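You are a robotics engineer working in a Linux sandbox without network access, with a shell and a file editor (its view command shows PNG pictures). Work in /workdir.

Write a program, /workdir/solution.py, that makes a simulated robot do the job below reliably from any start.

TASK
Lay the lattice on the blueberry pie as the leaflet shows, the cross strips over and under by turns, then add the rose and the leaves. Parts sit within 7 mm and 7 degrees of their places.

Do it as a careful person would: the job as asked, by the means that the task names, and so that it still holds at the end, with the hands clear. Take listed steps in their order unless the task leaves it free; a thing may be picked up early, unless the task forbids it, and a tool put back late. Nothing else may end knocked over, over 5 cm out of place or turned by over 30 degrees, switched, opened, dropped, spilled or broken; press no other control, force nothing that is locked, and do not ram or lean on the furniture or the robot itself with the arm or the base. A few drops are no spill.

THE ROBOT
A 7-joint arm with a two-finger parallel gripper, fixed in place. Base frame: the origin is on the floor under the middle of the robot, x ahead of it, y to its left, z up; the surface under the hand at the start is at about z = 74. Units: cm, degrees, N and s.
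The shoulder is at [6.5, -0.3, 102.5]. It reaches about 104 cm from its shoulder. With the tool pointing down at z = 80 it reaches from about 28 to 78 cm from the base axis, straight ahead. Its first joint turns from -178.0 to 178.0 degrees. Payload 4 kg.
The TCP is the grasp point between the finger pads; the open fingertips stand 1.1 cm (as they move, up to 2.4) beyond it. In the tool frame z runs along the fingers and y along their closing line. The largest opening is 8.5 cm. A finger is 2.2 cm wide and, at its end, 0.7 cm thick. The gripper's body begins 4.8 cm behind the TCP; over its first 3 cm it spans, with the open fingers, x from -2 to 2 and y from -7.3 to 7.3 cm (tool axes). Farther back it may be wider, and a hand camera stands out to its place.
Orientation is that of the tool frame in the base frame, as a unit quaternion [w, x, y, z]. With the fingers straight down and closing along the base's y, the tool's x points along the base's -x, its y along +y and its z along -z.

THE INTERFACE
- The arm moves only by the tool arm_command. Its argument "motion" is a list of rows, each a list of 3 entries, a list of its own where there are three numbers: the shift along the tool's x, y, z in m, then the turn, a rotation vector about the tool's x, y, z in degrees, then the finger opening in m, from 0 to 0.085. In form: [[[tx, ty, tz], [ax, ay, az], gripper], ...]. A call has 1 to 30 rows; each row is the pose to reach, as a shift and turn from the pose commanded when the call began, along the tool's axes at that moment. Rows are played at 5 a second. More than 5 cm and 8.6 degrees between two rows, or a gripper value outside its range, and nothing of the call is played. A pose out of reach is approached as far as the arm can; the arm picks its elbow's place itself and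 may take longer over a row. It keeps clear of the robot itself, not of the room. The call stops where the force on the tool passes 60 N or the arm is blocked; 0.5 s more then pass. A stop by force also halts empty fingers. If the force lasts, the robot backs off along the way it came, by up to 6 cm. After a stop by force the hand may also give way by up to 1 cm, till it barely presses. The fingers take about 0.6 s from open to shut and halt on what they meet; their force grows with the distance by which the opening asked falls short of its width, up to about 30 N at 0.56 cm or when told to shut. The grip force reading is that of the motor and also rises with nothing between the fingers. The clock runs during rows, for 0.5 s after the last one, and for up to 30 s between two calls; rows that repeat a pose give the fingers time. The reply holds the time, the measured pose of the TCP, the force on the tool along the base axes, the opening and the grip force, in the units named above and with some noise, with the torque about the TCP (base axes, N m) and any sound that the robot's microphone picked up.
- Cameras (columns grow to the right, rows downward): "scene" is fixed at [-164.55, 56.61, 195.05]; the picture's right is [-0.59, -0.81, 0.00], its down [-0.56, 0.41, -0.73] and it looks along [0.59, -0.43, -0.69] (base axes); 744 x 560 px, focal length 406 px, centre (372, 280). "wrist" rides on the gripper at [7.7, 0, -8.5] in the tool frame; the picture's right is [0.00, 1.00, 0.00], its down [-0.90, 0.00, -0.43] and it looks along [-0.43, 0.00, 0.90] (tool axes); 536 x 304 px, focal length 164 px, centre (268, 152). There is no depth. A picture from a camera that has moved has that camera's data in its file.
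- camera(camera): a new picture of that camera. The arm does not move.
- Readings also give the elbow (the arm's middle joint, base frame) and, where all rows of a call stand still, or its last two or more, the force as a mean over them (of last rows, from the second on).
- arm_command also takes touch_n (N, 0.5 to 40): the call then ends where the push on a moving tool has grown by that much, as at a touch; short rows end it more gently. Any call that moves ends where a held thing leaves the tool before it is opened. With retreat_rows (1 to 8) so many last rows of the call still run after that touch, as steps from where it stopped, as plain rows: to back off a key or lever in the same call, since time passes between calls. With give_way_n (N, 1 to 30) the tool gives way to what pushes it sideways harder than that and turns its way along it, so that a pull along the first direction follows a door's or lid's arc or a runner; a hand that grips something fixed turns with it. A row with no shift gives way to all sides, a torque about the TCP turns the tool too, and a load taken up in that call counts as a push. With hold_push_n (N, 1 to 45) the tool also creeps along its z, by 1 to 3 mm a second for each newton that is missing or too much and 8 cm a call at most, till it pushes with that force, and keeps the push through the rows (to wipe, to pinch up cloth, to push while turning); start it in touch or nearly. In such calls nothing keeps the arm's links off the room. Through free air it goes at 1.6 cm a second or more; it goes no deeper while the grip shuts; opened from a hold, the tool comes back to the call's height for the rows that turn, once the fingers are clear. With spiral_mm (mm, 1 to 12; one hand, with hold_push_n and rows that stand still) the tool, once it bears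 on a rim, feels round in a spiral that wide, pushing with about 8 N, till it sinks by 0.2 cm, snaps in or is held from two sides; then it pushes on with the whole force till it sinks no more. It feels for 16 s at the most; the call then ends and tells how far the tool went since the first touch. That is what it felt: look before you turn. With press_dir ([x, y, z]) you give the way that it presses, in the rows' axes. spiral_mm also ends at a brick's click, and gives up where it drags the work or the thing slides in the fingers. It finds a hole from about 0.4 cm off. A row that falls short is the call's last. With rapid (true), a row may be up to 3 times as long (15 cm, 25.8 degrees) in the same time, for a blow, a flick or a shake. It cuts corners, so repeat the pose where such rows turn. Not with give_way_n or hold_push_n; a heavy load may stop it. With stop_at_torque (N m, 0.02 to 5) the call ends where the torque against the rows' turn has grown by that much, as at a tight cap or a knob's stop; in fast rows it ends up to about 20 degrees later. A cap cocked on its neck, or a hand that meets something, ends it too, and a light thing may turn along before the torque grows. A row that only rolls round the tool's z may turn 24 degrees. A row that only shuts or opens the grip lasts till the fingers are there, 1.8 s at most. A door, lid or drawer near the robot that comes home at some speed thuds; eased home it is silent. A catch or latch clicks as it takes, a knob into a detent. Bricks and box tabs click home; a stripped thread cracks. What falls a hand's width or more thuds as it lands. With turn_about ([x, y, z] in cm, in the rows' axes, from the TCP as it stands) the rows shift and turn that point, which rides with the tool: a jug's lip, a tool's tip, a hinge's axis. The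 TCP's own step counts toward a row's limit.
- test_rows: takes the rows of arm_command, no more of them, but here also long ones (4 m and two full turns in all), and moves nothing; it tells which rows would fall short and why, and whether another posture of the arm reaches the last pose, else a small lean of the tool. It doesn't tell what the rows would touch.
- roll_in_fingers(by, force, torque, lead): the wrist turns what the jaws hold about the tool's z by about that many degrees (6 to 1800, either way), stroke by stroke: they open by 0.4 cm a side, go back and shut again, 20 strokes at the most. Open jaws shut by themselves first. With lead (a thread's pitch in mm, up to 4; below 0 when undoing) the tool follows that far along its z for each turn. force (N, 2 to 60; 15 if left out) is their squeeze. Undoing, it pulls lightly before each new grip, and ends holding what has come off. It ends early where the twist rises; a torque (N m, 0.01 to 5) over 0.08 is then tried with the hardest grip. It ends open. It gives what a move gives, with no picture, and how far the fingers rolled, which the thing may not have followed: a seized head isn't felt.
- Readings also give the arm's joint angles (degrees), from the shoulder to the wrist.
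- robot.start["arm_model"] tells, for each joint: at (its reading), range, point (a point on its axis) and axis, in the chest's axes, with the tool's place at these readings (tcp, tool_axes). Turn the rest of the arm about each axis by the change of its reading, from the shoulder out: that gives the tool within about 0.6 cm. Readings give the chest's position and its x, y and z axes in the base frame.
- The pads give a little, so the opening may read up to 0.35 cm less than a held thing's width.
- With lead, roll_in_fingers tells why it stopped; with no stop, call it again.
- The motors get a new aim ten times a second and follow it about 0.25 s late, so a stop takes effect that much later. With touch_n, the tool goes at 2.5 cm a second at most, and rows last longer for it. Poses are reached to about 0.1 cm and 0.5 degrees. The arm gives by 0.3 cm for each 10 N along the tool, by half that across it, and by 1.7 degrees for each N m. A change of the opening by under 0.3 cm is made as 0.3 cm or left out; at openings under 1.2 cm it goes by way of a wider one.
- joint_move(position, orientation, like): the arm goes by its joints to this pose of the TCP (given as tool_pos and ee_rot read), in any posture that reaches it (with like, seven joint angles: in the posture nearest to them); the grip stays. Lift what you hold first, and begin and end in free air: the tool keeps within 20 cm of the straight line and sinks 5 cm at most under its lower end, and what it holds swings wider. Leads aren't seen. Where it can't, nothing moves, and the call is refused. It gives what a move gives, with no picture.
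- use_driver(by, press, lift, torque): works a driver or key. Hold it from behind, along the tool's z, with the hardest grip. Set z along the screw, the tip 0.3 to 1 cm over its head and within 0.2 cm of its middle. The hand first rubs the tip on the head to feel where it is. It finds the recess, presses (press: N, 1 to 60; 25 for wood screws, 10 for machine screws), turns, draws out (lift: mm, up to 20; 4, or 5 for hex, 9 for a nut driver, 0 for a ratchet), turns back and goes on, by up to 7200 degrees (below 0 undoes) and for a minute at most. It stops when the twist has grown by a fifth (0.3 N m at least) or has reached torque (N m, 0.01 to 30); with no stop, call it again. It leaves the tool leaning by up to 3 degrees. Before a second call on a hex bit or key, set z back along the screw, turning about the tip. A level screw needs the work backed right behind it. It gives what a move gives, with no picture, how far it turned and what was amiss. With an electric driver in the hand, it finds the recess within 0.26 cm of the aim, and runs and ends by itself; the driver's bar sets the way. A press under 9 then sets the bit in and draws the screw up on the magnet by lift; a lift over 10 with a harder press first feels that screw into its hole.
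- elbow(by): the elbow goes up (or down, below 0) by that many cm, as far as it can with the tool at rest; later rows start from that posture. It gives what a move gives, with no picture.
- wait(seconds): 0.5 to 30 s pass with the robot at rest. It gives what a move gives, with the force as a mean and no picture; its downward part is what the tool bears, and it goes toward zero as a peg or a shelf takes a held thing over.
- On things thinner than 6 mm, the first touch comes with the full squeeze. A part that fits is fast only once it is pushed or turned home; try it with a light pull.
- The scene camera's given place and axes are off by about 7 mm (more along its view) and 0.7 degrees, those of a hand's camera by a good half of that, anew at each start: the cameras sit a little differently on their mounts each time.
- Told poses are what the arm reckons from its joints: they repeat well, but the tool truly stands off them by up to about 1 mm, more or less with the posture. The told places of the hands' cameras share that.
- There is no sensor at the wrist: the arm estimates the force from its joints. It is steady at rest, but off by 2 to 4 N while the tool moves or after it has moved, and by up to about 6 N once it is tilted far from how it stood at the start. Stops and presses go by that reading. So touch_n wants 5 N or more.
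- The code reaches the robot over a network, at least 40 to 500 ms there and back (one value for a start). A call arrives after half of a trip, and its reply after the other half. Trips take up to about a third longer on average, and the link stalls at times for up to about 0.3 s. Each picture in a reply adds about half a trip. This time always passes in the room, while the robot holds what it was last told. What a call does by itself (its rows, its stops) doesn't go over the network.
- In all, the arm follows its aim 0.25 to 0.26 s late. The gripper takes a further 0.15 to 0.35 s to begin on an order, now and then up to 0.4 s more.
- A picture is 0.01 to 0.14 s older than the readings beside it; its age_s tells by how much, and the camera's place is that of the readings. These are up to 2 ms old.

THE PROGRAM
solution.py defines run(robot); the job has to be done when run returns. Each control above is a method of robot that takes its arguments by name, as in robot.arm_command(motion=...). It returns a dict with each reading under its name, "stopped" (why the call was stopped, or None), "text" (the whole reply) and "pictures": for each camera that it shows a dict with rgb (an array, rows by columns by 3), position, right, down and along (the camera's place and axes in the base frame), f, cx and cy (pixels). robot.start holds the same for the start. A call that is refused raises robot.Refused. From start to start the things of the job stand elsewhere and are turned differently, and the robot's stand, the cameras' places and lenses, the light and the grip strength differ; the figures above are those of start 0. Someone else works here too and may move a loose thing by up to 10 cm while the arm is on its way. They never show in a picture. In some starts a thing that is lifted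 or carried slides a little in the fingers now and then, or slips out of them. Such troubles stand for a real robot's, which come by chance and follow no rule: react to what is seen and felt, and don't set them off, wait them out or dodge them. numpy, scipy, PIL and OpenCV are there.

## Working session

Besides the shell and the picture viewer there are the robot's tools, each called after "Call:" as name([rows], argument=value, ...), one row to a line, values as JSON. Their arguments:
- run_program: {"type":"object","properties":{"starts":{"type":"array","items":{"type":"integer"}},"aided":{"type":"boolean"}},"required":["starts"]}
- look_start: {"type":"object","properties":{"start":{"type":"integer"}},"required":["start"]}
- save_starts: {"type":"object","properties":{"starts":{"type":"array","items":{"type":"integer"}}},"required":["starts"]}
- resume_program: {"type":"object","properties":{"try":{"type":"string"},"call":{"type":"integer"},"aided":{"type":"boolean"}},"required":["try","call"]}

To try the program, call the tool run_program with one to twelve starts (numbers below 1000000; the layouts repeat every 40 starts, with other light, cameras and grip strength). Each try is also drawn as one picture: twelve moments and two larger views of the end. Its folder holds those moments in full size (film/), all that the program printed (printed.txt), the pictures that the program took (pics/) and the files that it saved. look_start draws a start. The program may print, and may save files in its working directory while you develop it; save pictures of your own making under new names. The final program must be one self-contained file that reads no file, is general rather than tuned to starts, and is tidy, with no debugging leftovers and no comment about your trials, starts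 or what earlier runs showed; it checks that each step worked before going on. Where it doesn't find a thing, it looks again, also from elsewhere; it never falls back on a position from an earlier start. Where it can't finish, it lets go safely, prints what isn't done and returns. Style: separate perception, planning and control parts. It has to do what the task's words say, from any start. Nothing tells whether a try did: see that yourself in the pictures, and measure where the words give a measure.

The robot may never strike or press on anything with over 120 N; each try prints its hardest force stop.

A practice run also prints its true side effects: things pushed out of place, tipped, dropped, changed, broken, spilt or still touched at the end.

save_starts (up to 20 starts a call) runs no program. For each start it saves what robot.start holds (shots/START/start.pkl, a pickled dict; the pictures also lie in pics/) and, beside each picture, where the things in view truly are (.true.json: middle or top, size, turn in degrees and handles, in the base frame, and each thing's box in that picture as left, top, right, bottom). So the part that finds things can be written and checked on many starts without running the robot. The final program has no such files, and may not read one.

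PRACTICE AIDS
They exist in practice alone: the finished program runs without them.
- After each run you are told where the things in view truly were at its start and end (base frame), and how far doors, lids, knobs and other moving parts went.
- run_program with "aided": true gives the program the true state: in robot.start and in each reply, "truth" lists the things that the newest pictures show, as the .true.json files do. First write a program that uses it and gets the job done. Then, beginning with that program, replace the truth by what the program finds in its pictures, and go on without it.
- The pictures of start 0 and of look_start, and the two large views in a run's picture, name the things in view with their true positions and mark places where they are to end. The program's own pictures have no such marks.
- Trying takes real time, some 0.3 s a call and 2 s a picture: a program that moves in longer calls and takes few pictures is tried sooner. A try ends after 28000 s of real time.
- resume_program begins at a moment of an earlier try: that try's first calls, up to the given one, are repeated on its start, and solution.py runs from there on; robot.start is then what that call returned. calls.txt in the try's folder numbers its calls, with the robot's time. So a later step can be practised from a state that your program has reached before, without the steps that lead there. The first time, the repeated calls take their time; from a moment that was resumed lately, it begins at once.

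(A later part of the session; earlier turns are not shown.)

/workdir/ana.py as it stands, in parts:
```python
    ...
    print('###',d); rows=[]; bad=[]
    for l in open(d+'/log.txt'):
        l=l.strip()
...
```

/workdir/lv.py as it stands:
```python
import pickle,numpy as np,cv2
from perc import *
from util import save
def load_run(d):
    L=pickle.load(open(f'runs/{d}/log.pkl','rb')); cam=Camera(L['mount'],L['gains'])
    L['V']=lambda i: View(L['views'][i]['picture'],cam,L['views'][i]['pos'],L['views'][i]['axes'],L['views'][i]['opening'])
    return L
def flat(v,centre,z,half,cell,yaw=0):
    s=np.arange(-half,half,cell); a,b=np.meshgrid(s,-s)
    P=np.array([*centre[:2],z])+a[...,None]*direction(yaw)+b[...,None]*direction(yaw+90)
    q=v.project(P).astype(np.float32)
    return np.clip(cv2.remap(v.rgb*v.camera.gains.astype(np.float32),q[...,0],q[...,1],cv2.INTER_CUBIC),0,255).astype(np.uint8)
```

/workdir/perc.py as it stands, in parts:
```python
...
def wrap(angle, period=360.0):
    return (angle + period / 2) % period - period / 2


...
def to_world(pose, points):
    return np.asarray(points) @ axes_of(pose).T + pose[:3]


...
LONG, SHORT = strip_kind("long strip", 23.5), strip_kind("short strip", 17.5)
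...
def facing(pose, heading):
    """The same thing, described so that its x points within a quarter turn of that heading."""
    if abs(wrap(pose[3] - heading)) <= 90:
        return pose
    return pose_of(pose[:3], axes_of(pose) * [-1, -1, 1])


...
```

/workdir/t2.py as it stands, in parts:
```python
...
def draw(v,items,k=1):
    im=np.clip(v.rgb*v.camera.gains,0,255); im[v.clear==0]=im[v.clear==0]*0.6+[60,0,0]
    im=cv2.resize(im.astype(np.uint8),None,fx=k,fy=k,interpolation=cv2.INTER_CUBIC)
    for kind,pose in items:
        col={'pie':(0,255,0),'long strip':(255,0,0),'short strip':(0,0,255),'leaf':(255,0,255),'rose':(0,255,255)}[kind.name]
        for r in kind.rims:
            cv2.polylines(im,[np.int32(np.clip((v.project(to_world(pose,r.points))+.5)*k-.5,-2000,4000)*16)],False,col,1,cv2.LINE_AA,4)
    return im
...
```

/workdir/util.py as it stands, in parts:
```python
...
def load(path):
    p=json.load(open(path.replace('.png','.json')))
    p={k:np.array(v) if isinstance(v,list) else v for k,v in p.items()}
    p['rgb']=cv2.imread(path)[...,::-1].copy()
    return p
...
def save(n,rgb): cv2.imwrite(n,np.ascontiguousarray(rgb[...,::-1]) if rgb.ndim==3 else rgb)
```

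```bash
cd /workdir && python3 - <<'E'
from lv import *
import glob,re,json
for d in sorted(glob.glob('runs/01[12]_*')):
    L=load_run(d[5:]); txt=open(d+'/log.txt').read()
    G=np.array([[float(x) for x in m] for m in re.findall(r'grip \S+ \[.*?\] (\S+) (\S+) (\S+)',txt)])
    e=[e for e in L['events'] if e[2]=='rose']
    i=e[1][1]; ax=L['views'][i]['axes']; head=np.degrees(np.arctan2(-ax[0,1],ax[1,1]))
    t=[t for t in L['views'][e[0][1]]['truth'] if 'rose' in t['name']][0]
    t2=[t for t in L['views'][i]['truth'] if 'rose' in t['name']]
    blk=txt[txt.index('== rose'):]; 
    print(d[5:],'maxF',G[:,2].max(),'min(read-cmd)',(G[:,1]-G[:,0]).min().round(2),'max',(G[:,1]-G[:,0]).max().round(2),'| rose',t['size'],'rel yaw',round(wrap(t['yaw']-head)),round(wrap(t2[0]['yaw']-head)) if t2 else None,G[10],re.search(r'hold (.*)',blk).group(1))
E
```

```text
011_start1 maxF 1.4 min(read-cmd) -0.01 max 0.08 | rose [3.0, 3.0, 1.4] rel yaw -46 -46 [2.72 2.76 0.  ] 2.79 0.5
011_start2 maxF 1.5 min(read-cmd) 0.0 max 0.08 | rose [3.0, 3.0, 1.4] rel yaw -139 -140 [2.63 2.64 0.4 ] 2.64 0.7
011_start4 maxF 1.4 min(read-cmd) -0.01 max 0.09 | rose [3.0, 3.0, 1.4] rel yaw -127 -127 [2.9  2.96 0.8 ] 2.96 1.2
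012_start10 maxF 1.6 min(read-cmd) -0.04 max 0.08 | rose [3.0, 3.0, 1.4] rel yaw 56 56 [2.92 2.92 0.4 ] 2.92 1.0
012_start11 maxF 1.4 min(read-cmd) 0.0 max 0.09 | rose [3.0, 3.0, 1.4] rel yaw -80 -80 [2.92 2.96 0.  ] 2.96 0.1
012_start12 maxF 1.6 min(read-cmd) -0.01 max 0.09 | rose [3.0, 3.0, 1.4] rel yaw -138 -138 [2.92 3.   0.9 ] 3.0 0.9
012_start13 maxF 1.3 min(read-cmd) -0.01 max 0.09 | rose [3.0, 3.0, 1.4] rel yaw -179 -179 [2.92 2.92 0.3 ] 2.92 0.8
012_start14 maxF 1.4 min(read-cmd) 0.0 max 0.08 | rose [3.0, 3.0, 1.4] rel yaw -21 -21 [2.92 2.92 0.4 ] 2.92 0.5
012_start15 maxF 1.4 min(read-cmd) -0.01 max 0.08 | rose [3.0, 3.0, 1.4] rel yaw 105 105 [2.92 2.95 0.4 ] 2.95 0.7
012_start17 maxF 1.3 min(read-cmd) -0.01 max 0.09 | rose [3.0, 3.0, 1.4] rel yaw 67 67 [2.92 2.93 0.3 ] 2.93 0.7
012_start9 maxF 1.4 min(read-cmd) -0.01 max 0.08 | rose [3.0, 3.0, 1.4] rel yaw -12 -12 [2.92 2.94 0.1 ] 2.94 0.1
```

```bash
cd /workdir && python3 - <<'E'
import glob,re,numpy as np,collections
R=collections.defaultdict(list)
for d in sorted(glob.glob('runs/01[12]_*')+glob.glob('runs/007_start[678]')):
    nm=None
    for l in open(d+'/log.txt'):
        if l.startswith('=='): nm=l[3:].split(' tilt')[0]
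        m=re.match(r'\s+(after|hover) #(\d+) (.*) fit .* sup (\[.*\])/(\[.*\]) \| true-fit (\[.*?\]) (\S+)(?: \| true-exp (\[.*?\]) (\S+))?',l)
        if m and (m.group(1)=='hover' or np.abs(eval(m.group(8))).max()<.3):
            R[(m.group(1),nm if m.group(1)=='after' else m.group(3))].append(eval(m.group(6))[:2]+[float(m.group(7))]+[sum(eval(m.group(4)))/max(1,sum(eval(m.group(5))))])
for k,v in sorted(R.items()):
    v=np.array(v); print(k,len(v),'mean',v.mean(0).round(2),'sd',v.std(0).round(2),'max',np.abs(v).max(0).round(2),'minsup',v[:,3].min().round(2))
E
python3 - <<'E'
from lv import *
ims=[]
for d,idx in (('012_start11',(8,20,24,40,44,72)),('012_start15',(8,20,24,40,44,72))):
    L=load_run(d)
    c=[e for e in L['events'] if e[0]=='after'][0][4]
    ims+= [flat(L['V'](i),c,79.5,15,.085,c[3]-90) for i in idx]
save('v/a.png',np.vstack([np.hstack(ims[i:i+3]) for i in (0,3,6,9)]))
E
```

```text
('after', 'bottom strip long strip') 14 mean [-0.11 -0.02 -0.05  0.9 ] sd [0.1  0.03 0.52 0.02] max [0.33 0.05 1.1  0.93] minsup 0.87
('after', 'bottom strip short strip') 26 mean [ 0.09 -0.01  0.07  0.59] sd [0.2  0.07 0.45 0.05] max [0.59 0.12 1.2  0.73] minsup 0.53
('after', 'cross strip long strip') 38 mean [-0.22 -0.01 -0.16  0.77] sd [0.31 0.05 0.37 0.08] max [0.73 0.13 0.8  0.94] minsup 0.66
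('after', 'cross strip short strip') 26 mean [-0.03 -0.02 -0.12  0.52] sd [0.19 0.07 0.63 0.08] max [0.95 0.18 2.2  0.74] minsup 0.33
('after', 'leaf leaf') 73 mean [ 0.05 -0.   -0.    0.89] sd [0.06 0.05 6.88 0.07] max [ 0.18  0.13 15.2   1.  ] minsup 0.75
('after', 'rose rose') 4 mean [ 0.07 -0.12  0.    0.82] sd [0.08 0.11 0.   0.04] max [0.16 0.31 0.   0.87] minsup 0.76
('after', 'top strip long strip') 23 mean [-0.   -0.02  0.03  0.72] sd [0.06 0.04 0.39 0.05] max [0.14 0.11 0.8  0.85] minsup 0.62
('hover', 'leaf') 84 mean [ 0.01 -0.   -0.53  0.99] sd [0.05 0.05 0.77 0.02] max [0.19 0.13 2.2  1.  ] minsup 0.84
('hover', 'long strip') 84 mean [ 0.01  0.01 -0.05  1.  ] sd [0.06 0.04 0.36 0.  ] max [0.19 0.11 0.8  1.  ] minsup 0.98
('hover', 'rose') 14 mean [ 0.05 -0.01  0.    0.99] sd [0.11 0.07 0.   0.02] max [0.25 0.15 0.   1.  ] minsup 0.93
('hover', 'short strip') 56 mean [ 0.02  0.01 -0.04  1.  ] sd [0.05 0.05 0.36 0.  ] max [0.16 0.12 0.8  1.  ] minsup 0.99
```

View /workdir/v/a.png

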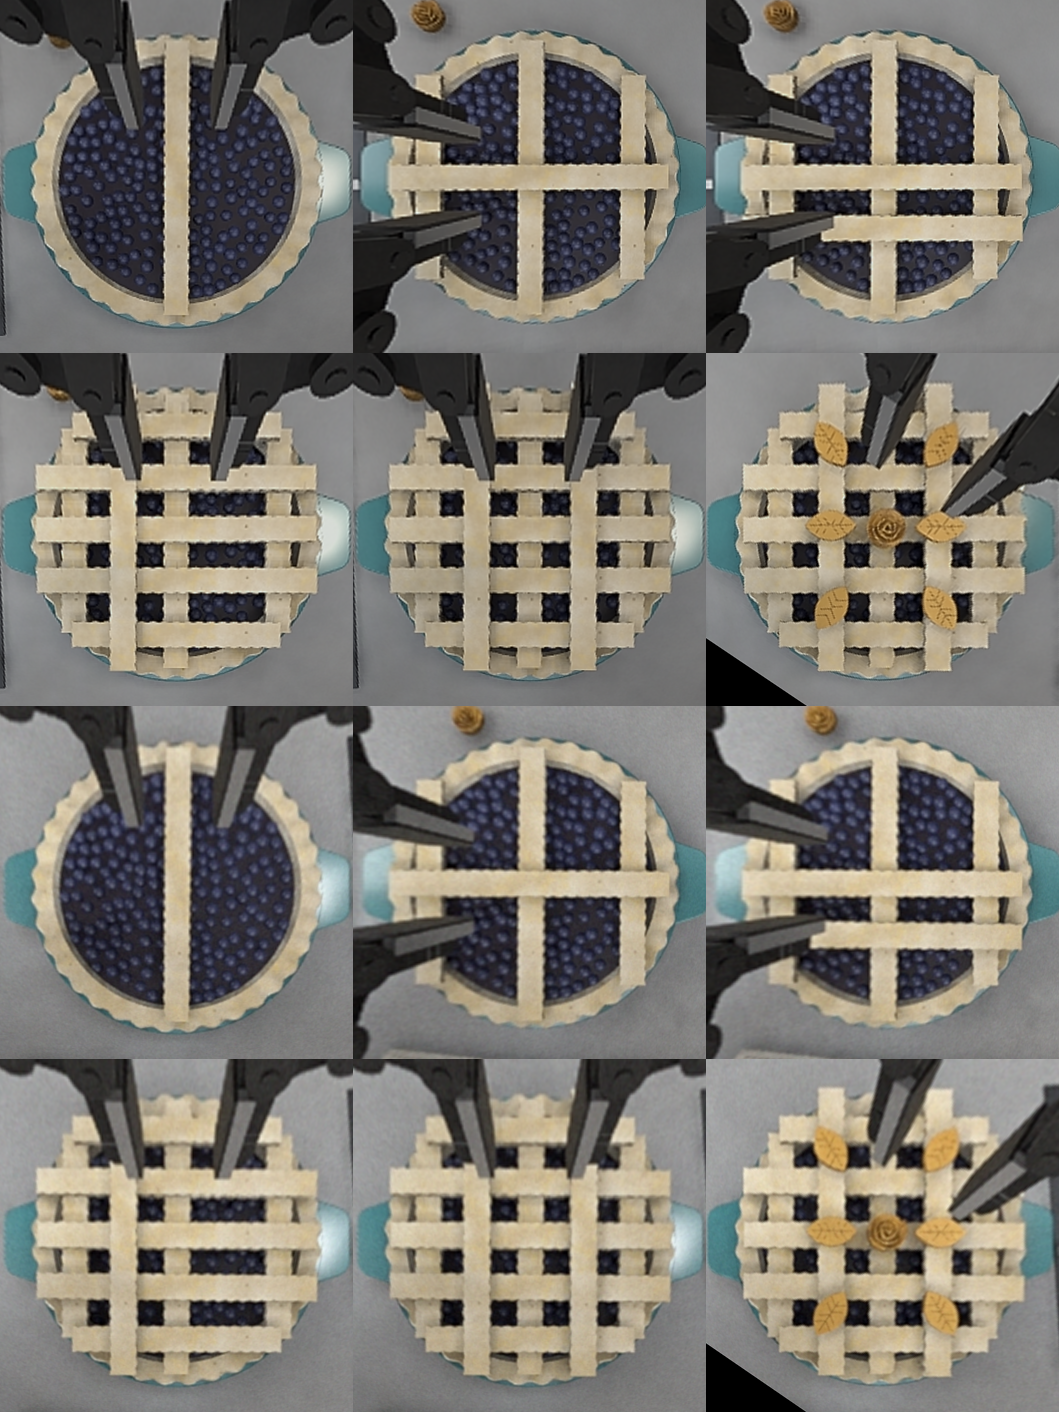

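```bash
cd /workdir && python3 - <<'E'
from lv import *
rows=[]
for d in ('012_start11','012_start15','012_start17','012_start9'):
    L=load_run(d)
    A=[e for e in L['events'] if e[0]=='after']
    row=[];row2=[]
    for j in (0,1,3,4,6,8):
        e=A[j]; v=L['V'](e[1]); k=LONG if 'long' in e[2] else SHORT
        p=facing(e[4],np.degrees(np.arctan2(-v.tool_axes[0,1],v.tool_axes[1,1])))
        for s,r in ((-1,row),(1,row2)):
            c=to_world(p,[s*k.length/2,0,0]); im=flat(v,c,c[2],2.7,.03,p[3]-90); im[90,:12]=(255,0,0); r.append(im[20:160])
    rows+=[np.hstack(row),np.hstack(row2)]
save('v/a.png',np.vstack(rows))
L=load_run('012_start11'); ims=[]
for e in [e for e in L['events'] if e[2]=='leaf'][:12]:
    p=e[3] if e[0]=='hover' else e[4]
    ims.append(flat(L['V'](e[1]),p,p[2],3,.0225,p[3]))
save('v/b.png',np.vstack([np.hstack(ims[i:i+4]) for i in (0,4,8)]))
E
```

```text
(no output)
```

View /workdir/v/a.png

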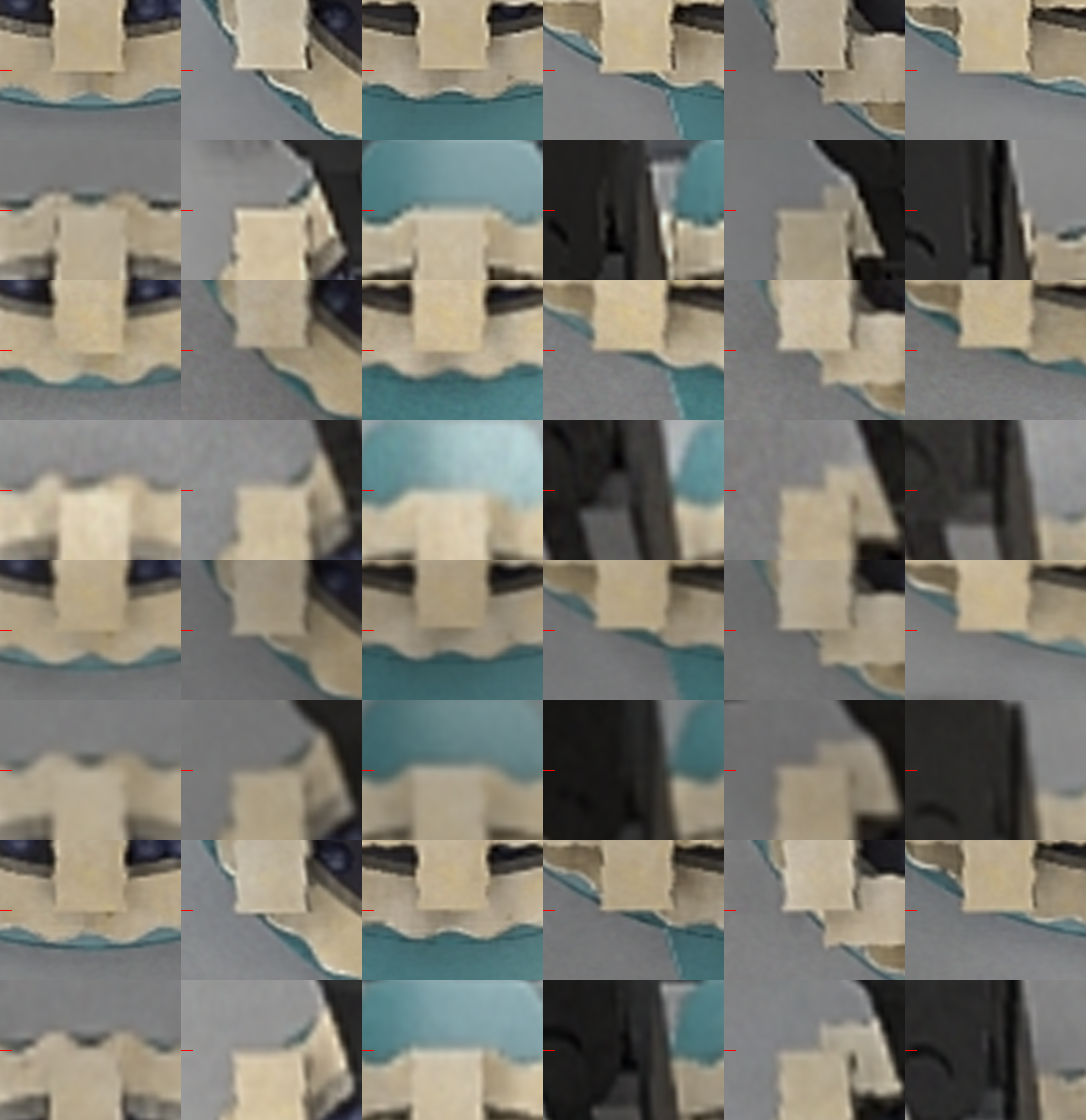

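View /workdir/v/b.png

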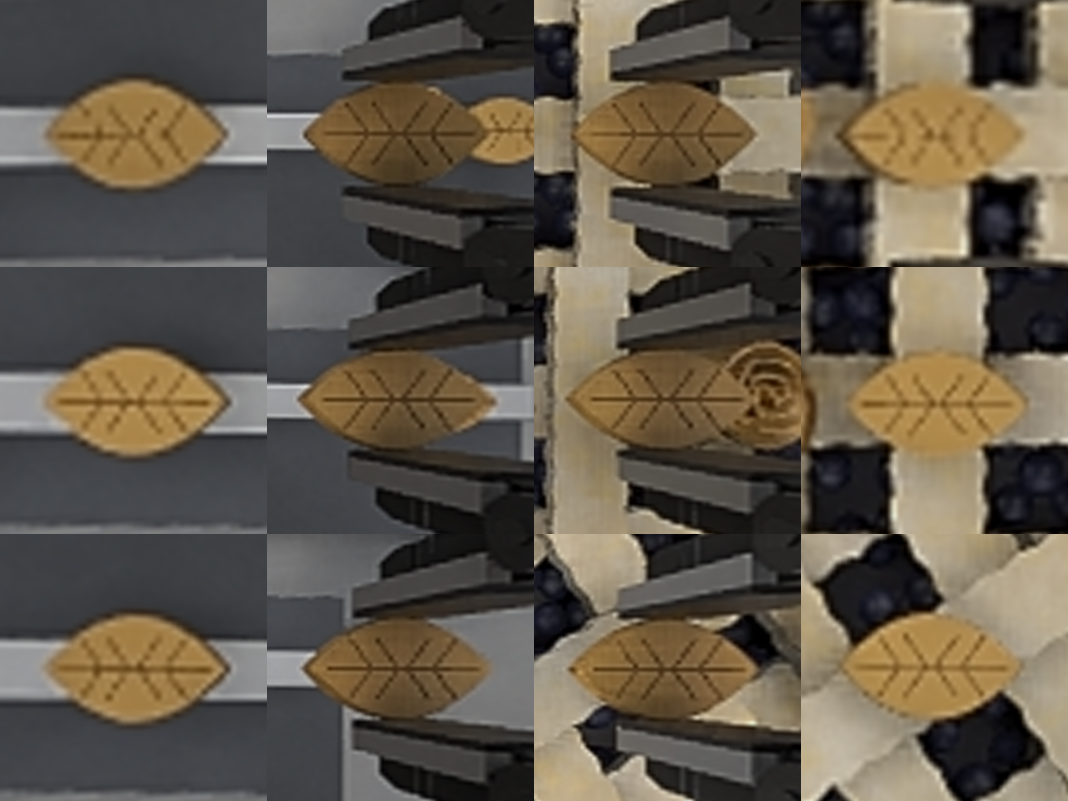

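```bash
cd /workdir && python3 - <<'E'
import json,glob
for i in (0,2,5,11):
    for f in glob.glob(f'shots/{i}/pics/*.true.json'):
        J=json.load(open(f)); J=J if isinstance(J,list) else J.get('things',J)
        print(i,f[-22:],[ (t['name'],t.get('centre'),t.get('size'),t.get('yaw'),t.get('tilt')) for t in J if 'leaflet' in t['name'] or 'card' in t['name']], len(J))
E
python3 - <<'E'
from lv import *
from t2 import draw
ims=[]
for d in ('012_start11','012_start15','012_start17','012_start9'):
    L=load_run(d); ims.append(np.hstack([draw(L['V'](i),[]) for i in (2,4)]))
save('v/a.png',np.vstack(ims))
E
```

```text
0 cs/000_wrist.true.json [] 16
0 cs/000_scene.true.json [] 16
2 cs/000_wrist.true.json [] 16
2 cs/000_scene.true.json [] 16
5 cs/000_wrist.true.json [] 16
5 cs/000_scene.true.json [] 16
11 cs/000_wrist.true.json [] 16
11 cs/000_scene.true.json [] 16
```

View /workdir/v/a.png

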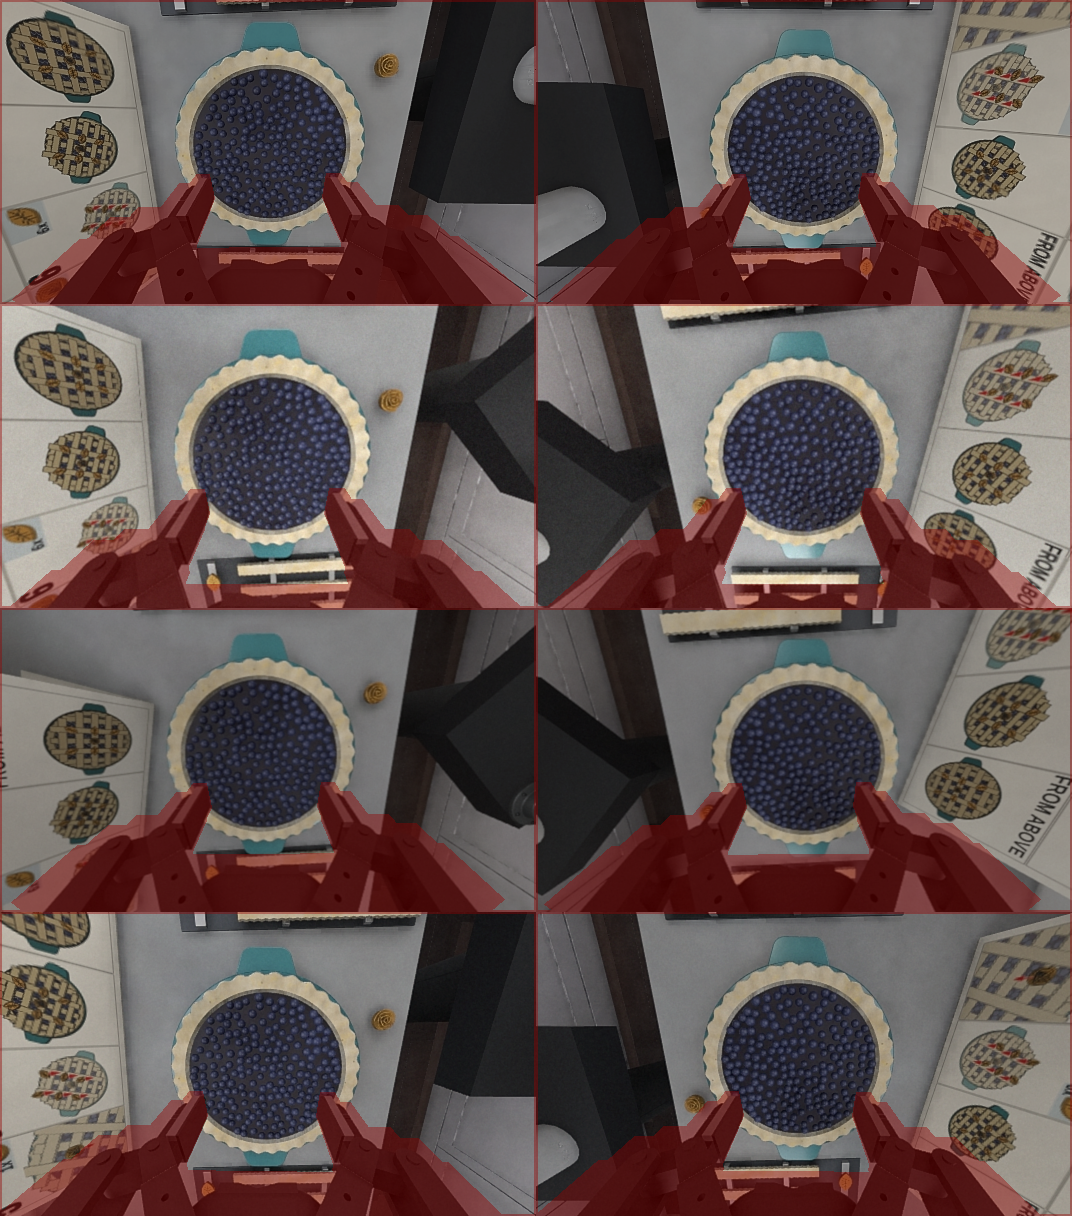

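```bash
cd /workdir && ls && cat mk.sh && cat src/a_head.py && cat src/b_perc.py
```

```text
above.npy
ana.py
ctl0.py
ctl1.py
lv.py
mk.sh
perc.py
pics
runs
shots
solution.py
src
start0
t1.py
t2.py
t3.py
t5.py
util.py
v
cat src/a_head.py src/b_perc.py src/c_plan.py src/d_ctl.py > perc.py
cat perc.py src/e_job.py src/z_dev.py > solution.py
"""Lay a lattice, a rose and six leaves on the blueberry pie, as its leaflet shows.

Lengths are in cm and angles in degrees, in the robot's base frame unless noted. The pose of a
thing is [x, y, z, yaw, pitch, roll], taken at the middle of its top face, x along its length.
"""
from dataclasses import dataclass, field

import cv2
import numpy as np
from scipy.ndimage import gaussian_filter1d
from scipy.spatial.transform import Rotation

# ======================================================================================
# Geometry of the workplace, the things and the hand
# ======================================================================================

TABLE_Z = 74.0
RAIL_Z = TABLE_Z + 1.0        # the racks' rails, on which strips and leaves wait
CRUST_Z = TABLE_Z + 4.8
HANDLE_Z = TABLE_Z + 4.04
CRUST_RADIUS = 12.76
FILLING_RADIUS = 10.9
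SHOULDER = np.array([6.0, 0.0, 102.5])
UP = np.array([0.0, 0.0, 1.0])


def wrap(angle, period=360.0):
    return (angle + period / 2) % period - period / 2


def direction(angle):
    return np.array([np.cos(np.radians(angle)), np.sin(np.radians(angle)), 0.0])


def azimuth(point):
    return np.degrees(np.arctan2(point[1] - SHOULDER[1], point[0] - SHOULDER[0]))


def axes_of(pose):
    return Rotation.from_euler("ZYX", pose[3:], degrees=True).as_matrix()


def pose_of(position, axes):
    return np.r_[position, Rotation.from_matrix(axes).as_euler("ZYX", degrees=True)]


def flat_pose(x, y, z, yaw):
    return np.array([x, y, z, yaw, 0.0, 0.0])


def to_world(pose, points):
    return np.asarray(points) @ axes_of(pose).T + pose[:3]


def to_local(pose, points):
    return (np.asarray(points) - pose[:3]) @ axes_of(pose)


def fingertip_reach(opening):
    """How far the fingertips stand beyond the TCP; they swing on an arc as the jaws shut."""
    return np.interp(opening, [0.0, 1.0, 2.2, 3.6, 5.0, 6.5, 8.5], [2.4, 2.42, 2.39, 2.29, 2.09, 1.76, 1.1])


@dataclass(frozen=True, eq=False)
class Rim:
    """A run of edge points on a thing's top face, with their outward normals."""
    points: np.ndarray
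    normals: np.ndarray
    colour: str               # the colour channel that falls across this edge
    wall: float               # height of the side face under it
    wall_shows: bool = False  # whether that face has the top's colour in this channel


def make_rim(xy, normals, colour, wall, z=0.0, wall_shows=False):
    xy, normals = np.asarray(xy, float), np.broadcast_to(np.asarray(normals, float), np.shape(xy))
    return Rim(np.c_[xy, np.full(len(xy), z)], np.c_[normals, np.zeros(len(xy))], colour, wall, wall_shows)


def straight_rim(a, b, colour, wall, z=0.0, spacing=0.27):
    """Edge from a to b, going counter-clockwise round the thing."""
    a, b = np.array(a, float), np.array(b, float)
    length = np.linalg.norm(b - a)
    return make_rim(np.linspace(a, b, int(length / spacing) + 1), np.array([b[1] - a[1], a[0] - b[0]]) / length,
                    colour, wall, z)


def arc_rim(centre, radius, angles, colour, wall, z=0.0, wall_shows=False):
    normals = direction_grid(angles)
    return make_rim(np.array(centre) + radius * normals, normals, colour, wall, z, wall_shows)


def direction_grid(angles):
    return np.stack([np.cos(np.radians(angles)), np.sin(np.radians(angles))], axis=-1)


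@dataclass(frozen=True, eq=False)
class Kind:
    name: str
    length: float
    width: float
    height: float
    colour: str
    rims: tuple
    contour: np.ndarray

    @property
    def is_strip(self):
        return self.length > 10

    @property
    def is_round(self):
        return self.length == self.width


def strip_kind(name, length):
    x, y = length / 2, 1.1
    rims = (straight_rim((0.3 - x, -y), (x - 0.3, -y), "dough", 0.5),
            straight_rim((x - 0.3, y), (0.3 - x, y), "dough", 0.5),
            straight_rim((x, -0.75), (x, 0.75), "dough", 0.5, spacing=0.16),
            straight_rim((-x, 0.75), (-x, -0.75), "dough", 0.5, spacing=0.16))
    return Kind(name, length, 2.2, 0.5, "dough", rims, np.array([[x, y, 0], [-x, y, 0], [-x, -y, 0], [x, -y, 0]]))


def leaf_kind():
    radius = (2.1 ** 2 + 1.2 ** 2) / 2.4
    sweep = np.linspace(-55, 55, 28)
    rims = tuple(arc_rim((0, side * (1.2 - radius)), radius, side * 90 + sweep, "glaze", 0.5, wall_shows=True)
                 for side in (1, -1))
    return Kind("leaf", 4.2, 2.4, 0.5, "glaze", rims, np.vstack([rim.points for rim in rims]))


def rose_kind():
    rim = arc_rim((0, 0), 1.42, np.arange(0, 360, 8), "glaze", 1.1, z=-0.3, wall_shows=True)
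    return Kind("rose", 2.9, 2.9, 1.4, "glaze", (rim,), rim.points)


def pie_kind():
    """The crimped edge of the crust, then the three edges of each handle; x runs through the handles."""
    angles = np.arange(0, 360, 1.43)
    crimp = np.radians(36 * angles)
    radius, slope = CRUST_RADIUS - 0.15 * np.cos(crimp), np.degrees(np.arctan(0.36 * np.sin(crimp)))
    rims = [make_rim(radius[:, None] * direction_grid(angles), direction_grid(angles - slope), "dough", 0.1, -0.27)]
    for s in (1, -1):
        for a, b, spacing in (((13.5, -3.52), (14.8, -3.07), 0.1), ((14.8, 3.07), (13.5, 3.52), 0.1),
                              ((15.72, -1.8), (15.72, 1.8), 0.25)):
            rims.append(straight_rim(s * np.array(a), s * np.array(b), "teal", 0.2, HANDLE_Z - CRUST_Z, spacing))
    return Kind("pie", 31.6, 26.2, 4.8, "dough", tuple(rims), rims[0].points[::8])


LONG, SHORT = strip_kind("long strip", 23.5), strip_kind("short strip", 17.5)
LEAF, ROSE, PIE = leaf_kind(), rose_kind(), pie_kind()


# ======================================================================================
# Perception
# ======================================================================================

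@dataclass
class Camera:
    """What is learnt about the wrist camera: the error of its mount and its colour cast."""
    mount: np.ndarray = field(default_factory=lambda: np.zeros(6))  # shift and turn, in its own axes
    gains: np.ndarray = field(default_factory=lambda: np.ones(3))


class View:
    """One wrist picture, with the pose of the hand that took it."""

    def __init__(self, picture, camera, tool_position, tool_axes, opening):
        self.camera, self.tool_position, self.tool_axes, self.opening = camera, tool_position, tool_axes, opening
        self.rgb = np.asarray(picture["rgb"], np.float32)
        self.told_position = np.array(picture["position"], float)
        self.told_axes = np.array([picture["right"], picture["down"], picture["along"]], float).T
        self.focal, self.centre = picture["f"], np.array([picture["cx"], picture["cy"]]) - 0.5
        self.refresh()

    def refresh(self):
        """Work out the colour channels and the hand's mask with what is now known of the camera."""
        r, g, b = np.moveaxis(self.rgb * self.camera.gains.astype(np.float32), -1, 0)
        self.channels = {"dough": r - 0.8 * b, "glaze": 200 * (r - b) / (r + b + 30),
                         "teal": (g + b) / 2 - r, "light": (r + g + b) / 3}
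        self.clear = self._clear_of_hand()

    def frame(self, mount=None):
        mount = self.camera.mount if mount is None else mount
        return (self.told_position + self.told_axes @ mount[:3],
                self.told_axes @ Rotation.from_rotvec(mount[3:], degrees=True).as_matrix())

    def project(self, points, mount=None):
        position, axes = self.frame(mount)
        local = (points - position) @ axes
        return self.centre + self.focal * local[..., :2] / np.maximum(local[..., 2:], 0.5)

    def sample(self, image, pixels):
        flat = np.clip(pixels, -9, 9999).astype(np.float32).reshape(len(pixels), -1, 2)
        return cv2.remap(image, flat, None, cv2.INTER_LINEAR).reshape(pixels.shape[:-1])

    def _clear_of_hand(self):
        tip, half = fingertip_reach(self.opening), self.opening / 2
        clear = np.zeros(self.rgb.shape[:2], np.uint8)
        clear[2:-2, 2:-2] = 1
        boxes = [(1.15, half + 0.05, half + 1.05, tip - 1.5, tip + 0.1),
                 (1.3, half + 0.05, half + 1.6, tip - 4.6, tip - 1.2),
                 (1.7, half + 0.05, half + 2.4, tip - 6.0, tip - 3.7),
                 (1.2, half + 0.05, half + 3.9, tip - 6.5, tip - 3.9),
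                 (2.0, max(half - 0.5, 0.9), 7.5, -6.5, tip - 5.7),
                 (2.0, 0.0, 3.0, -7.0, -5.0)]
        for x, y0, y1, z0, z1 in boxes:
            for side in (1, -1):
                corners = np.array([[a, side * b, c] for a in (-x, x) for b in (y0, y1) for c in (z0, z1)])
                pixels = self.project(corners @ self.tool_axes.T + self.tool_position)
                cv2.fillConvexPoly(clear, cv2.convexHull(np.round(pixels).astype(np.int32)), 0)
        return clear.astype(np.float32)


class Plan:
    """A square patch of a level plane, onto which pictures are laid flat."""

    def __init__(self, centre, z, half_size, cell):
        self.cell = cell
        steps = np.arange(-int(half_size / cell), int(half_size / cell) + 1) * cell
        x, y = np.meshgrid(centre[0] + steps, centre[1] + steps)
        self.points = np.stack([x, y, np.full_like(x, z)], axis=-1)

    def lay(self, view, image):
        """The image on this plane, and where it is seen."""
        pixels = view.project(self.points)
        return view.sample(image, pixels), view.sample(view.clear, pixels) > 0.99


@dataclass
class Edges:
    """Where a view shows the edge points of a thing."""
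    view: View
    points: np.ndarray   # in the thing's axes
    pixels: np.ndarray
    normals: np.ndarray  # in the picture
    scale: np.ndarray    # pixels per cm across the edge
    rim: np.ndarray
    in_sight: np.ndarray  # per rim, how many points could be looked for

    def misfit(self, pose, mount=None):
        """Distance in cm of each edge from where that pose would put it."""
        offsets = self.view.project(to_world(pose, self.points), mount) - self.pixels
        return np.sum(offsets * self.normals, axis=1) / self.scale

    @property
    def noise(self):
        return np.hypot(0.06, 0.4 / self.scale)


LEAST_STEP = {"dough": 14.0, "glaze": 20.0, "teal": 14.0}


def trace_edges(view, kind, pose, reach):
    """Search across each rim, up to reach either way, for the fall of its colour."""
    eye, axes = to_local(pose, view.frame()[0]), axes_of(pose)
    steps = np.arange(-int(reach * 32) - 8, int(reach * 32) + 9) * 0.5
    found, in_sight = [], []
    for index, rim in enumerate(kind.rims):
        points, sight = rim.points.copy(), eye - rim.points
        wall = np.sum(sight * rim.normals, axis=1) / np.abs(sight[:, 2]) * rim.wall
        if rim.wall_shows:
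            points[wall > 0, 2] -= rim.wall
        world, outward = to_world(pose, points), rim.normals @ axes.T
        pixels = view.project(world)
        tangents = view.project(world + 0.05 * np.cross(axes[:, 2], outward)) - pixels
        tangents /= np.linalg.norm(tangents, axis=1, keepdims=True) + 1e-9
        normals = tangents[:, ::-1] * [1, -1]
        scale = np.sum((view.project(world + 0.05 * outward) - pixels) * normals, axis=1) / 0.05
        normals, scale = normals * np.sign(scale)[:, None], np.maximum(np.abs(scale), 1e-3)
        line = pixels[:, None] + steps[:, None] * normals[:, None]
        profile = sum(view.sample(view.channels[rim.colour], line + k * tangents[:, None]) for k in (-1, 0, 1)) / 3
        fall = -gaussian_filter1d(profile, 2.0, axis=1, order=1, mode="nearest") * 6
        clear = gaussian_filter1d(view.sample(view.clear, line), 1.2, axis=1, mode="nearest") > 0.98
        usable = clear[:, len(steps) // 2] & (scale > 1.5) & (rim.wall_shows | (wall * scale < 1.0))
        span = np.maximum(reach * scale, 1.5)[:, None]
        peak = (fall > np.roll(fall, 1, axis=1)) & (fall >= np.roll(fall, -1, axis=1))
        merit = fall * (peak & clear & (np.abs(steps) <= span)) * (1 - 0.4 * (steps / span) ** 2)
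        best, rows = np.clip(np.argmax(merit, axis=1), 1, len(steps) - 2), np.arange(len(points))
        before, top, after = (fall[rows, best + k] for k in (-1, 0, 1))
        offset = steps[best] + 0.25 * (before - after) / np.minimum(before - 2 * top + after, -1e-6)
        keep = usable & (merit[rows, best] > 0) & (top > LEAST_STEP[rim.colour])
        found.append([column[keep] for column in
                      (points, pixels + offset[:, None] * normals, normals, scale, np.full(len(points), index))])
        in_sight.append(usable.sum())
    return Edges(view, *(np.concatenate(column) for column in zip(*found)), np.array(in_sight))


def solve(residuals, start, spread, prior=None, softness=2.0, rounds=6):
    """Robust least squares; each unknown is held to its prior within its spread (0: fixed)."""
    values, prior = np.array(start, float), np.array(start if prior is None else prior, float)
    free = np.flatnonzero(spread)
    stiffness = 1 / np.asarray(spread, float)[free] ** 2
    for _ in range(rounds):
        now = residuals(values)
        slopes = np.stack([(residuals(values + 1e-3 * np.eye(len(values))[i]) - now) / 1e-3 for i in free], axis=1)
        weighted = slopes.T / (1 + (now / softness) ** 2) ** 2
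        normal = weighted @ slopes + np.diag(stiffness)
        values[free] -= np.linalg.solve(normal, weighted @ now + stiffness * (values - prior)[free])
    doubt = np.zeros(len(values))
    doubt[free] = np.sqrt(np.diag(np.linalg.inv(normal)))
    return values, doubt


@dataclass
class Fit:
    kind: Kind
    pose: np.ndarray
    doubt: np.ndarray     # standard deviation of each entry of the pose
    agreeing: np.ndarray  # per rim, the edge points that bear the pose out
    in_sight: np.ndarray

    def support(self, rims=slice(None)):
        return self.agreeing[rims].sum() / max(self.in_sight[rims].sum(), 5)


def level_spread(kind, shift=3.0, turn=15.0):
    return np.array([shift, shift, 0, 0 if kind.is_round else turn, 0, 0])


def fit_pose(views, kind, guess, spread, reaches=(0.9, 0.5, 0.3)):
    """Bring the outline of a thing onto its edges in the views, beginning at a guess."""
    pose = guess
    for reach in reaches:
        edges = [trace_edges(view, kind, pose, reach) for view in views]
        pose, doubt = solve(lambda p: np.concatenate([e.misfit(p) / e.noise for e in edges]),
                            pose, spread, guess, softness=1.5 + 7 * reach)
    agreeing = sum(np.bincount(e.rim[np.abs(e.misfit(pose)) < 2.2 * e.noise], minlength=len(kind.rims))
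                   for e in edges)
    return Fit(kind, pose, doubt, agreeing, sum(e.in_sight for e in edges))


def calibrate(camera, views, things):
    """Find the error of the camera's mount that makes the views of the (kind, pose) things agree."""
    values = np.concatenate([camera.mount] + [pose for _, pose in things])
    spread = np.concatenate([[0.5, 0.5, 0.8, 0.5, 0.5, 0.5]] + [level_spread(kind) for kind, _ in things])
    prior = np.r_[np.zeros(6), values[6:]]
    for reach in (1.0, 0.7, 0.45, 0.3):
        edges = [(6 + 6 * i, trace_edges(view, kind, values[6 + 6 * i:12 + 6 * i], reach))
                 for i, (kind, _) in enumerate(things) for view in views]
        edges = [(i, e) for i, e in edges if len(e.rim)]
        values, _ = solve(lambda v: np.concatenate([e.misfit(v[i:i + 6], v[:6]) / e.noise for i, e in edges]),
                          values, spread, prior, softness=1.5 + 7 * reach, rounds=3)
        camera.mount = values[:6]
        for view in views:
            view.refresh()
    return list(values[6:].reshape(-1, 6))


def balance_colours(camera, view):
    """Set the gains so that the grey counter, most of the picture's mid tones, comes out neutral."""
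    pixels = view.rgb[view.clear > 0]
    light = pixels.mean(axis=1)
    grey = pixels[(np.ptp(pixels, axis=1) < 0.2 * light) & (light > np.percentile(light, 45)) & (light < 235)]
    if len(grey) > 500:
        tint = np.median(grey / grey.mean(axis=1, keepdims=True), axis=0)
        camera.gains = np.clip(135 / np.median(grey), 0.75, 1.5) / tint
    view.refresh()


def masked_mean(image, seen, kernel):
    """Mean of the seen cells under the kernel at each place, and the share of it that is seen."""
    kernel = kernel.astype(np.float32) / kernel.sum()
    share = cv2.filter2D(seen.astype(np.float32), -1, kernel, borderType=cv2.BORDER_CONSTANT)
    total = cv2.filter2D(np.float32(image * seen), -1, kernel, borderType=cv2.BORDER_CONSTANT)
    return total / np.maximum(share, 1e-3), share


def spot_pie(view):
    """Rough pose of the pie: a ring of dough round a dark filling, its yaw from the teal handles."""
    plan = Plan(view.tool_position, CRUST_Z, 60, 0.4)
    dough, seen = plan.lay(view, np.clip(view.channels["dough"], 0, 70))
    radius = np.hypot(*np.mgrid[-40:41, -40:41]) * plan.cell
    crust, crust_seen = masked_mean(dough, seen, (radius > FILLING_RADIUS) & (radius < CRUST_RADIUS))
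    around, _ = masked_mean(dough, seen, (radius > CRUST_RADIUS + 0.3) & (radius < CRUST_RADIUS + 2))
    filling, _ = masked_mean(dough, seen, radius < FILLING_RADIUS - 0.5)
    score = (crust - 0.65 * around - 0.35 * filling) * np.minimum(crust_seen / 0.5, 1)
    best = np.unravel_index(np.argmax(score), score.shape)
    if score[best] < 20:
        return None
    centre = plan.points[best]
    angles = np.arange(360)
    ring = np.linspace(13.7, 15.2, 6)[:, None, None] * direction_grid(angles) + centre[:2]
    pixels = view.project(np.dstack([ring, np.full(ring.shape[:2], HANDLE_Z)]))
    teal = np.clip(view.sample(view.channels["teal"], pixels) - 8, 0, 25) * view.sample(view.clear, pixels)
    teal = gaussian_filter1d(teal.mean(axis=0).reshape(2, 180).sum(axis=0), 8, mode="wrap")
    return flat_pose(*centre, float(np.argmax(teal)))


def likeness(view, colour):
    """For each pixel, from 0 to 1, how much it looks like pale dough or like glazed pastry."""
    warmth = cv2.GaussianBlur(view.channels["glaze"], (0, 0), 0.7)
    glazed = np.clip((warmth - 33) / 12, 0, 1)
    if colour == "glaze":
        return glazed
    return np.clip((view.channels["dough"] - 30) / 14, 0, 1) * np.clip((warmth - 1) / 6, 0, 1) * (1 - glazed)


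def stencils(kind, yaw, cell):
    """Masks of a thing's face and of the margins beside it and beyond its ends."""
    size = int((kind.length / 2 + 2.0) / cell)
    grid = np.stack(np.mgrid[-size:size + 1, -size:size + 1][::-1], axis=-1) * cell
    along, across = grid @ direction_grid(yaw), grid @ direction_grid(yaw + 90)
    if kind.is_strip:
        beyond, beside = np.abs(along) - kind.length / 2, np.abs(across) - kind.width / 2
        end = (beyond > 0.3) & (beyond < 1.8) & (beside < -0.3)
        return ((beyond < 0) & (beside < -0.1),
                [(beyond < 0) & (beside > 0.4) & (beside < 1.2), end & (along > 0), end & (along < 0)], [0.5, 0.25, 0.25])
    radius = np.hypot(along / kind.length, across / kind.width) * 2
    return radius < 0.92, [(radius > 1.05) & (radius < 1.6)], [1.2]


def spot_parts(view, kinds, z, centre, radius, hidden=None, least=0.55):
    """Rough (kind, pose) of things of like colour whose tops lie near height z, the likeliest first.

    Pixels in the hidden mask count neither for a thing nor against it."""
    plan = Plan(centre, z, radius + kinds[0].length / 2 + 2, 0.3 if kinds[0].is_strip else 0.2)
    image, seen = plan.lay(view, likeness(view, kinds[0].colour))
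    if hidden is not None:
        seen &= plan.lay(view, hidden)[0] < 0.1
    shapes = [(kind, yaw) for kind in kinds
              for yaw in np.arange(0, 180, 3 if kind.is_strip else 180 if kind.is_round else 15)]
    best, which = np.zeros(image.shape, np.float32), np.zeros(image.shape, int)
    for number, (kind, yaw) in enumerate(shapes):
        face, margins, weights = stencils(kind, yaw, plan.cell)
        score, share = masked_mean(image, seen, face)
        score = score - sum(w * masked_mean(image, seen, m)[0] for m, w in zip(margins, weights))
        score *= np.minimum(share / (0.75 if hidden is None else 0.25), 1) * (0.9 + 0.1 * share)
        which[score > best] = number
        best = np.maximum(best, score)
    best[np.linalg.norm(plan.points[..., :2] - centre[:2], axis=-1) > radius] = 0
    found = []
    while best.max() > least and len(found) < 20:
        index = np.unravel_index(np.argmax(best), best.shape)
        kind, yaw = shapes[which[index]]
        found.append((kind, flat_pose(*plan.points[index], yaw)))
        local = np.abs(to_local(found[-1][1], plan.points))
        best[(local[..., 0] < kind.length * 0.7) & (local[..., 1] < kind.width)] = 0
    return found
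```

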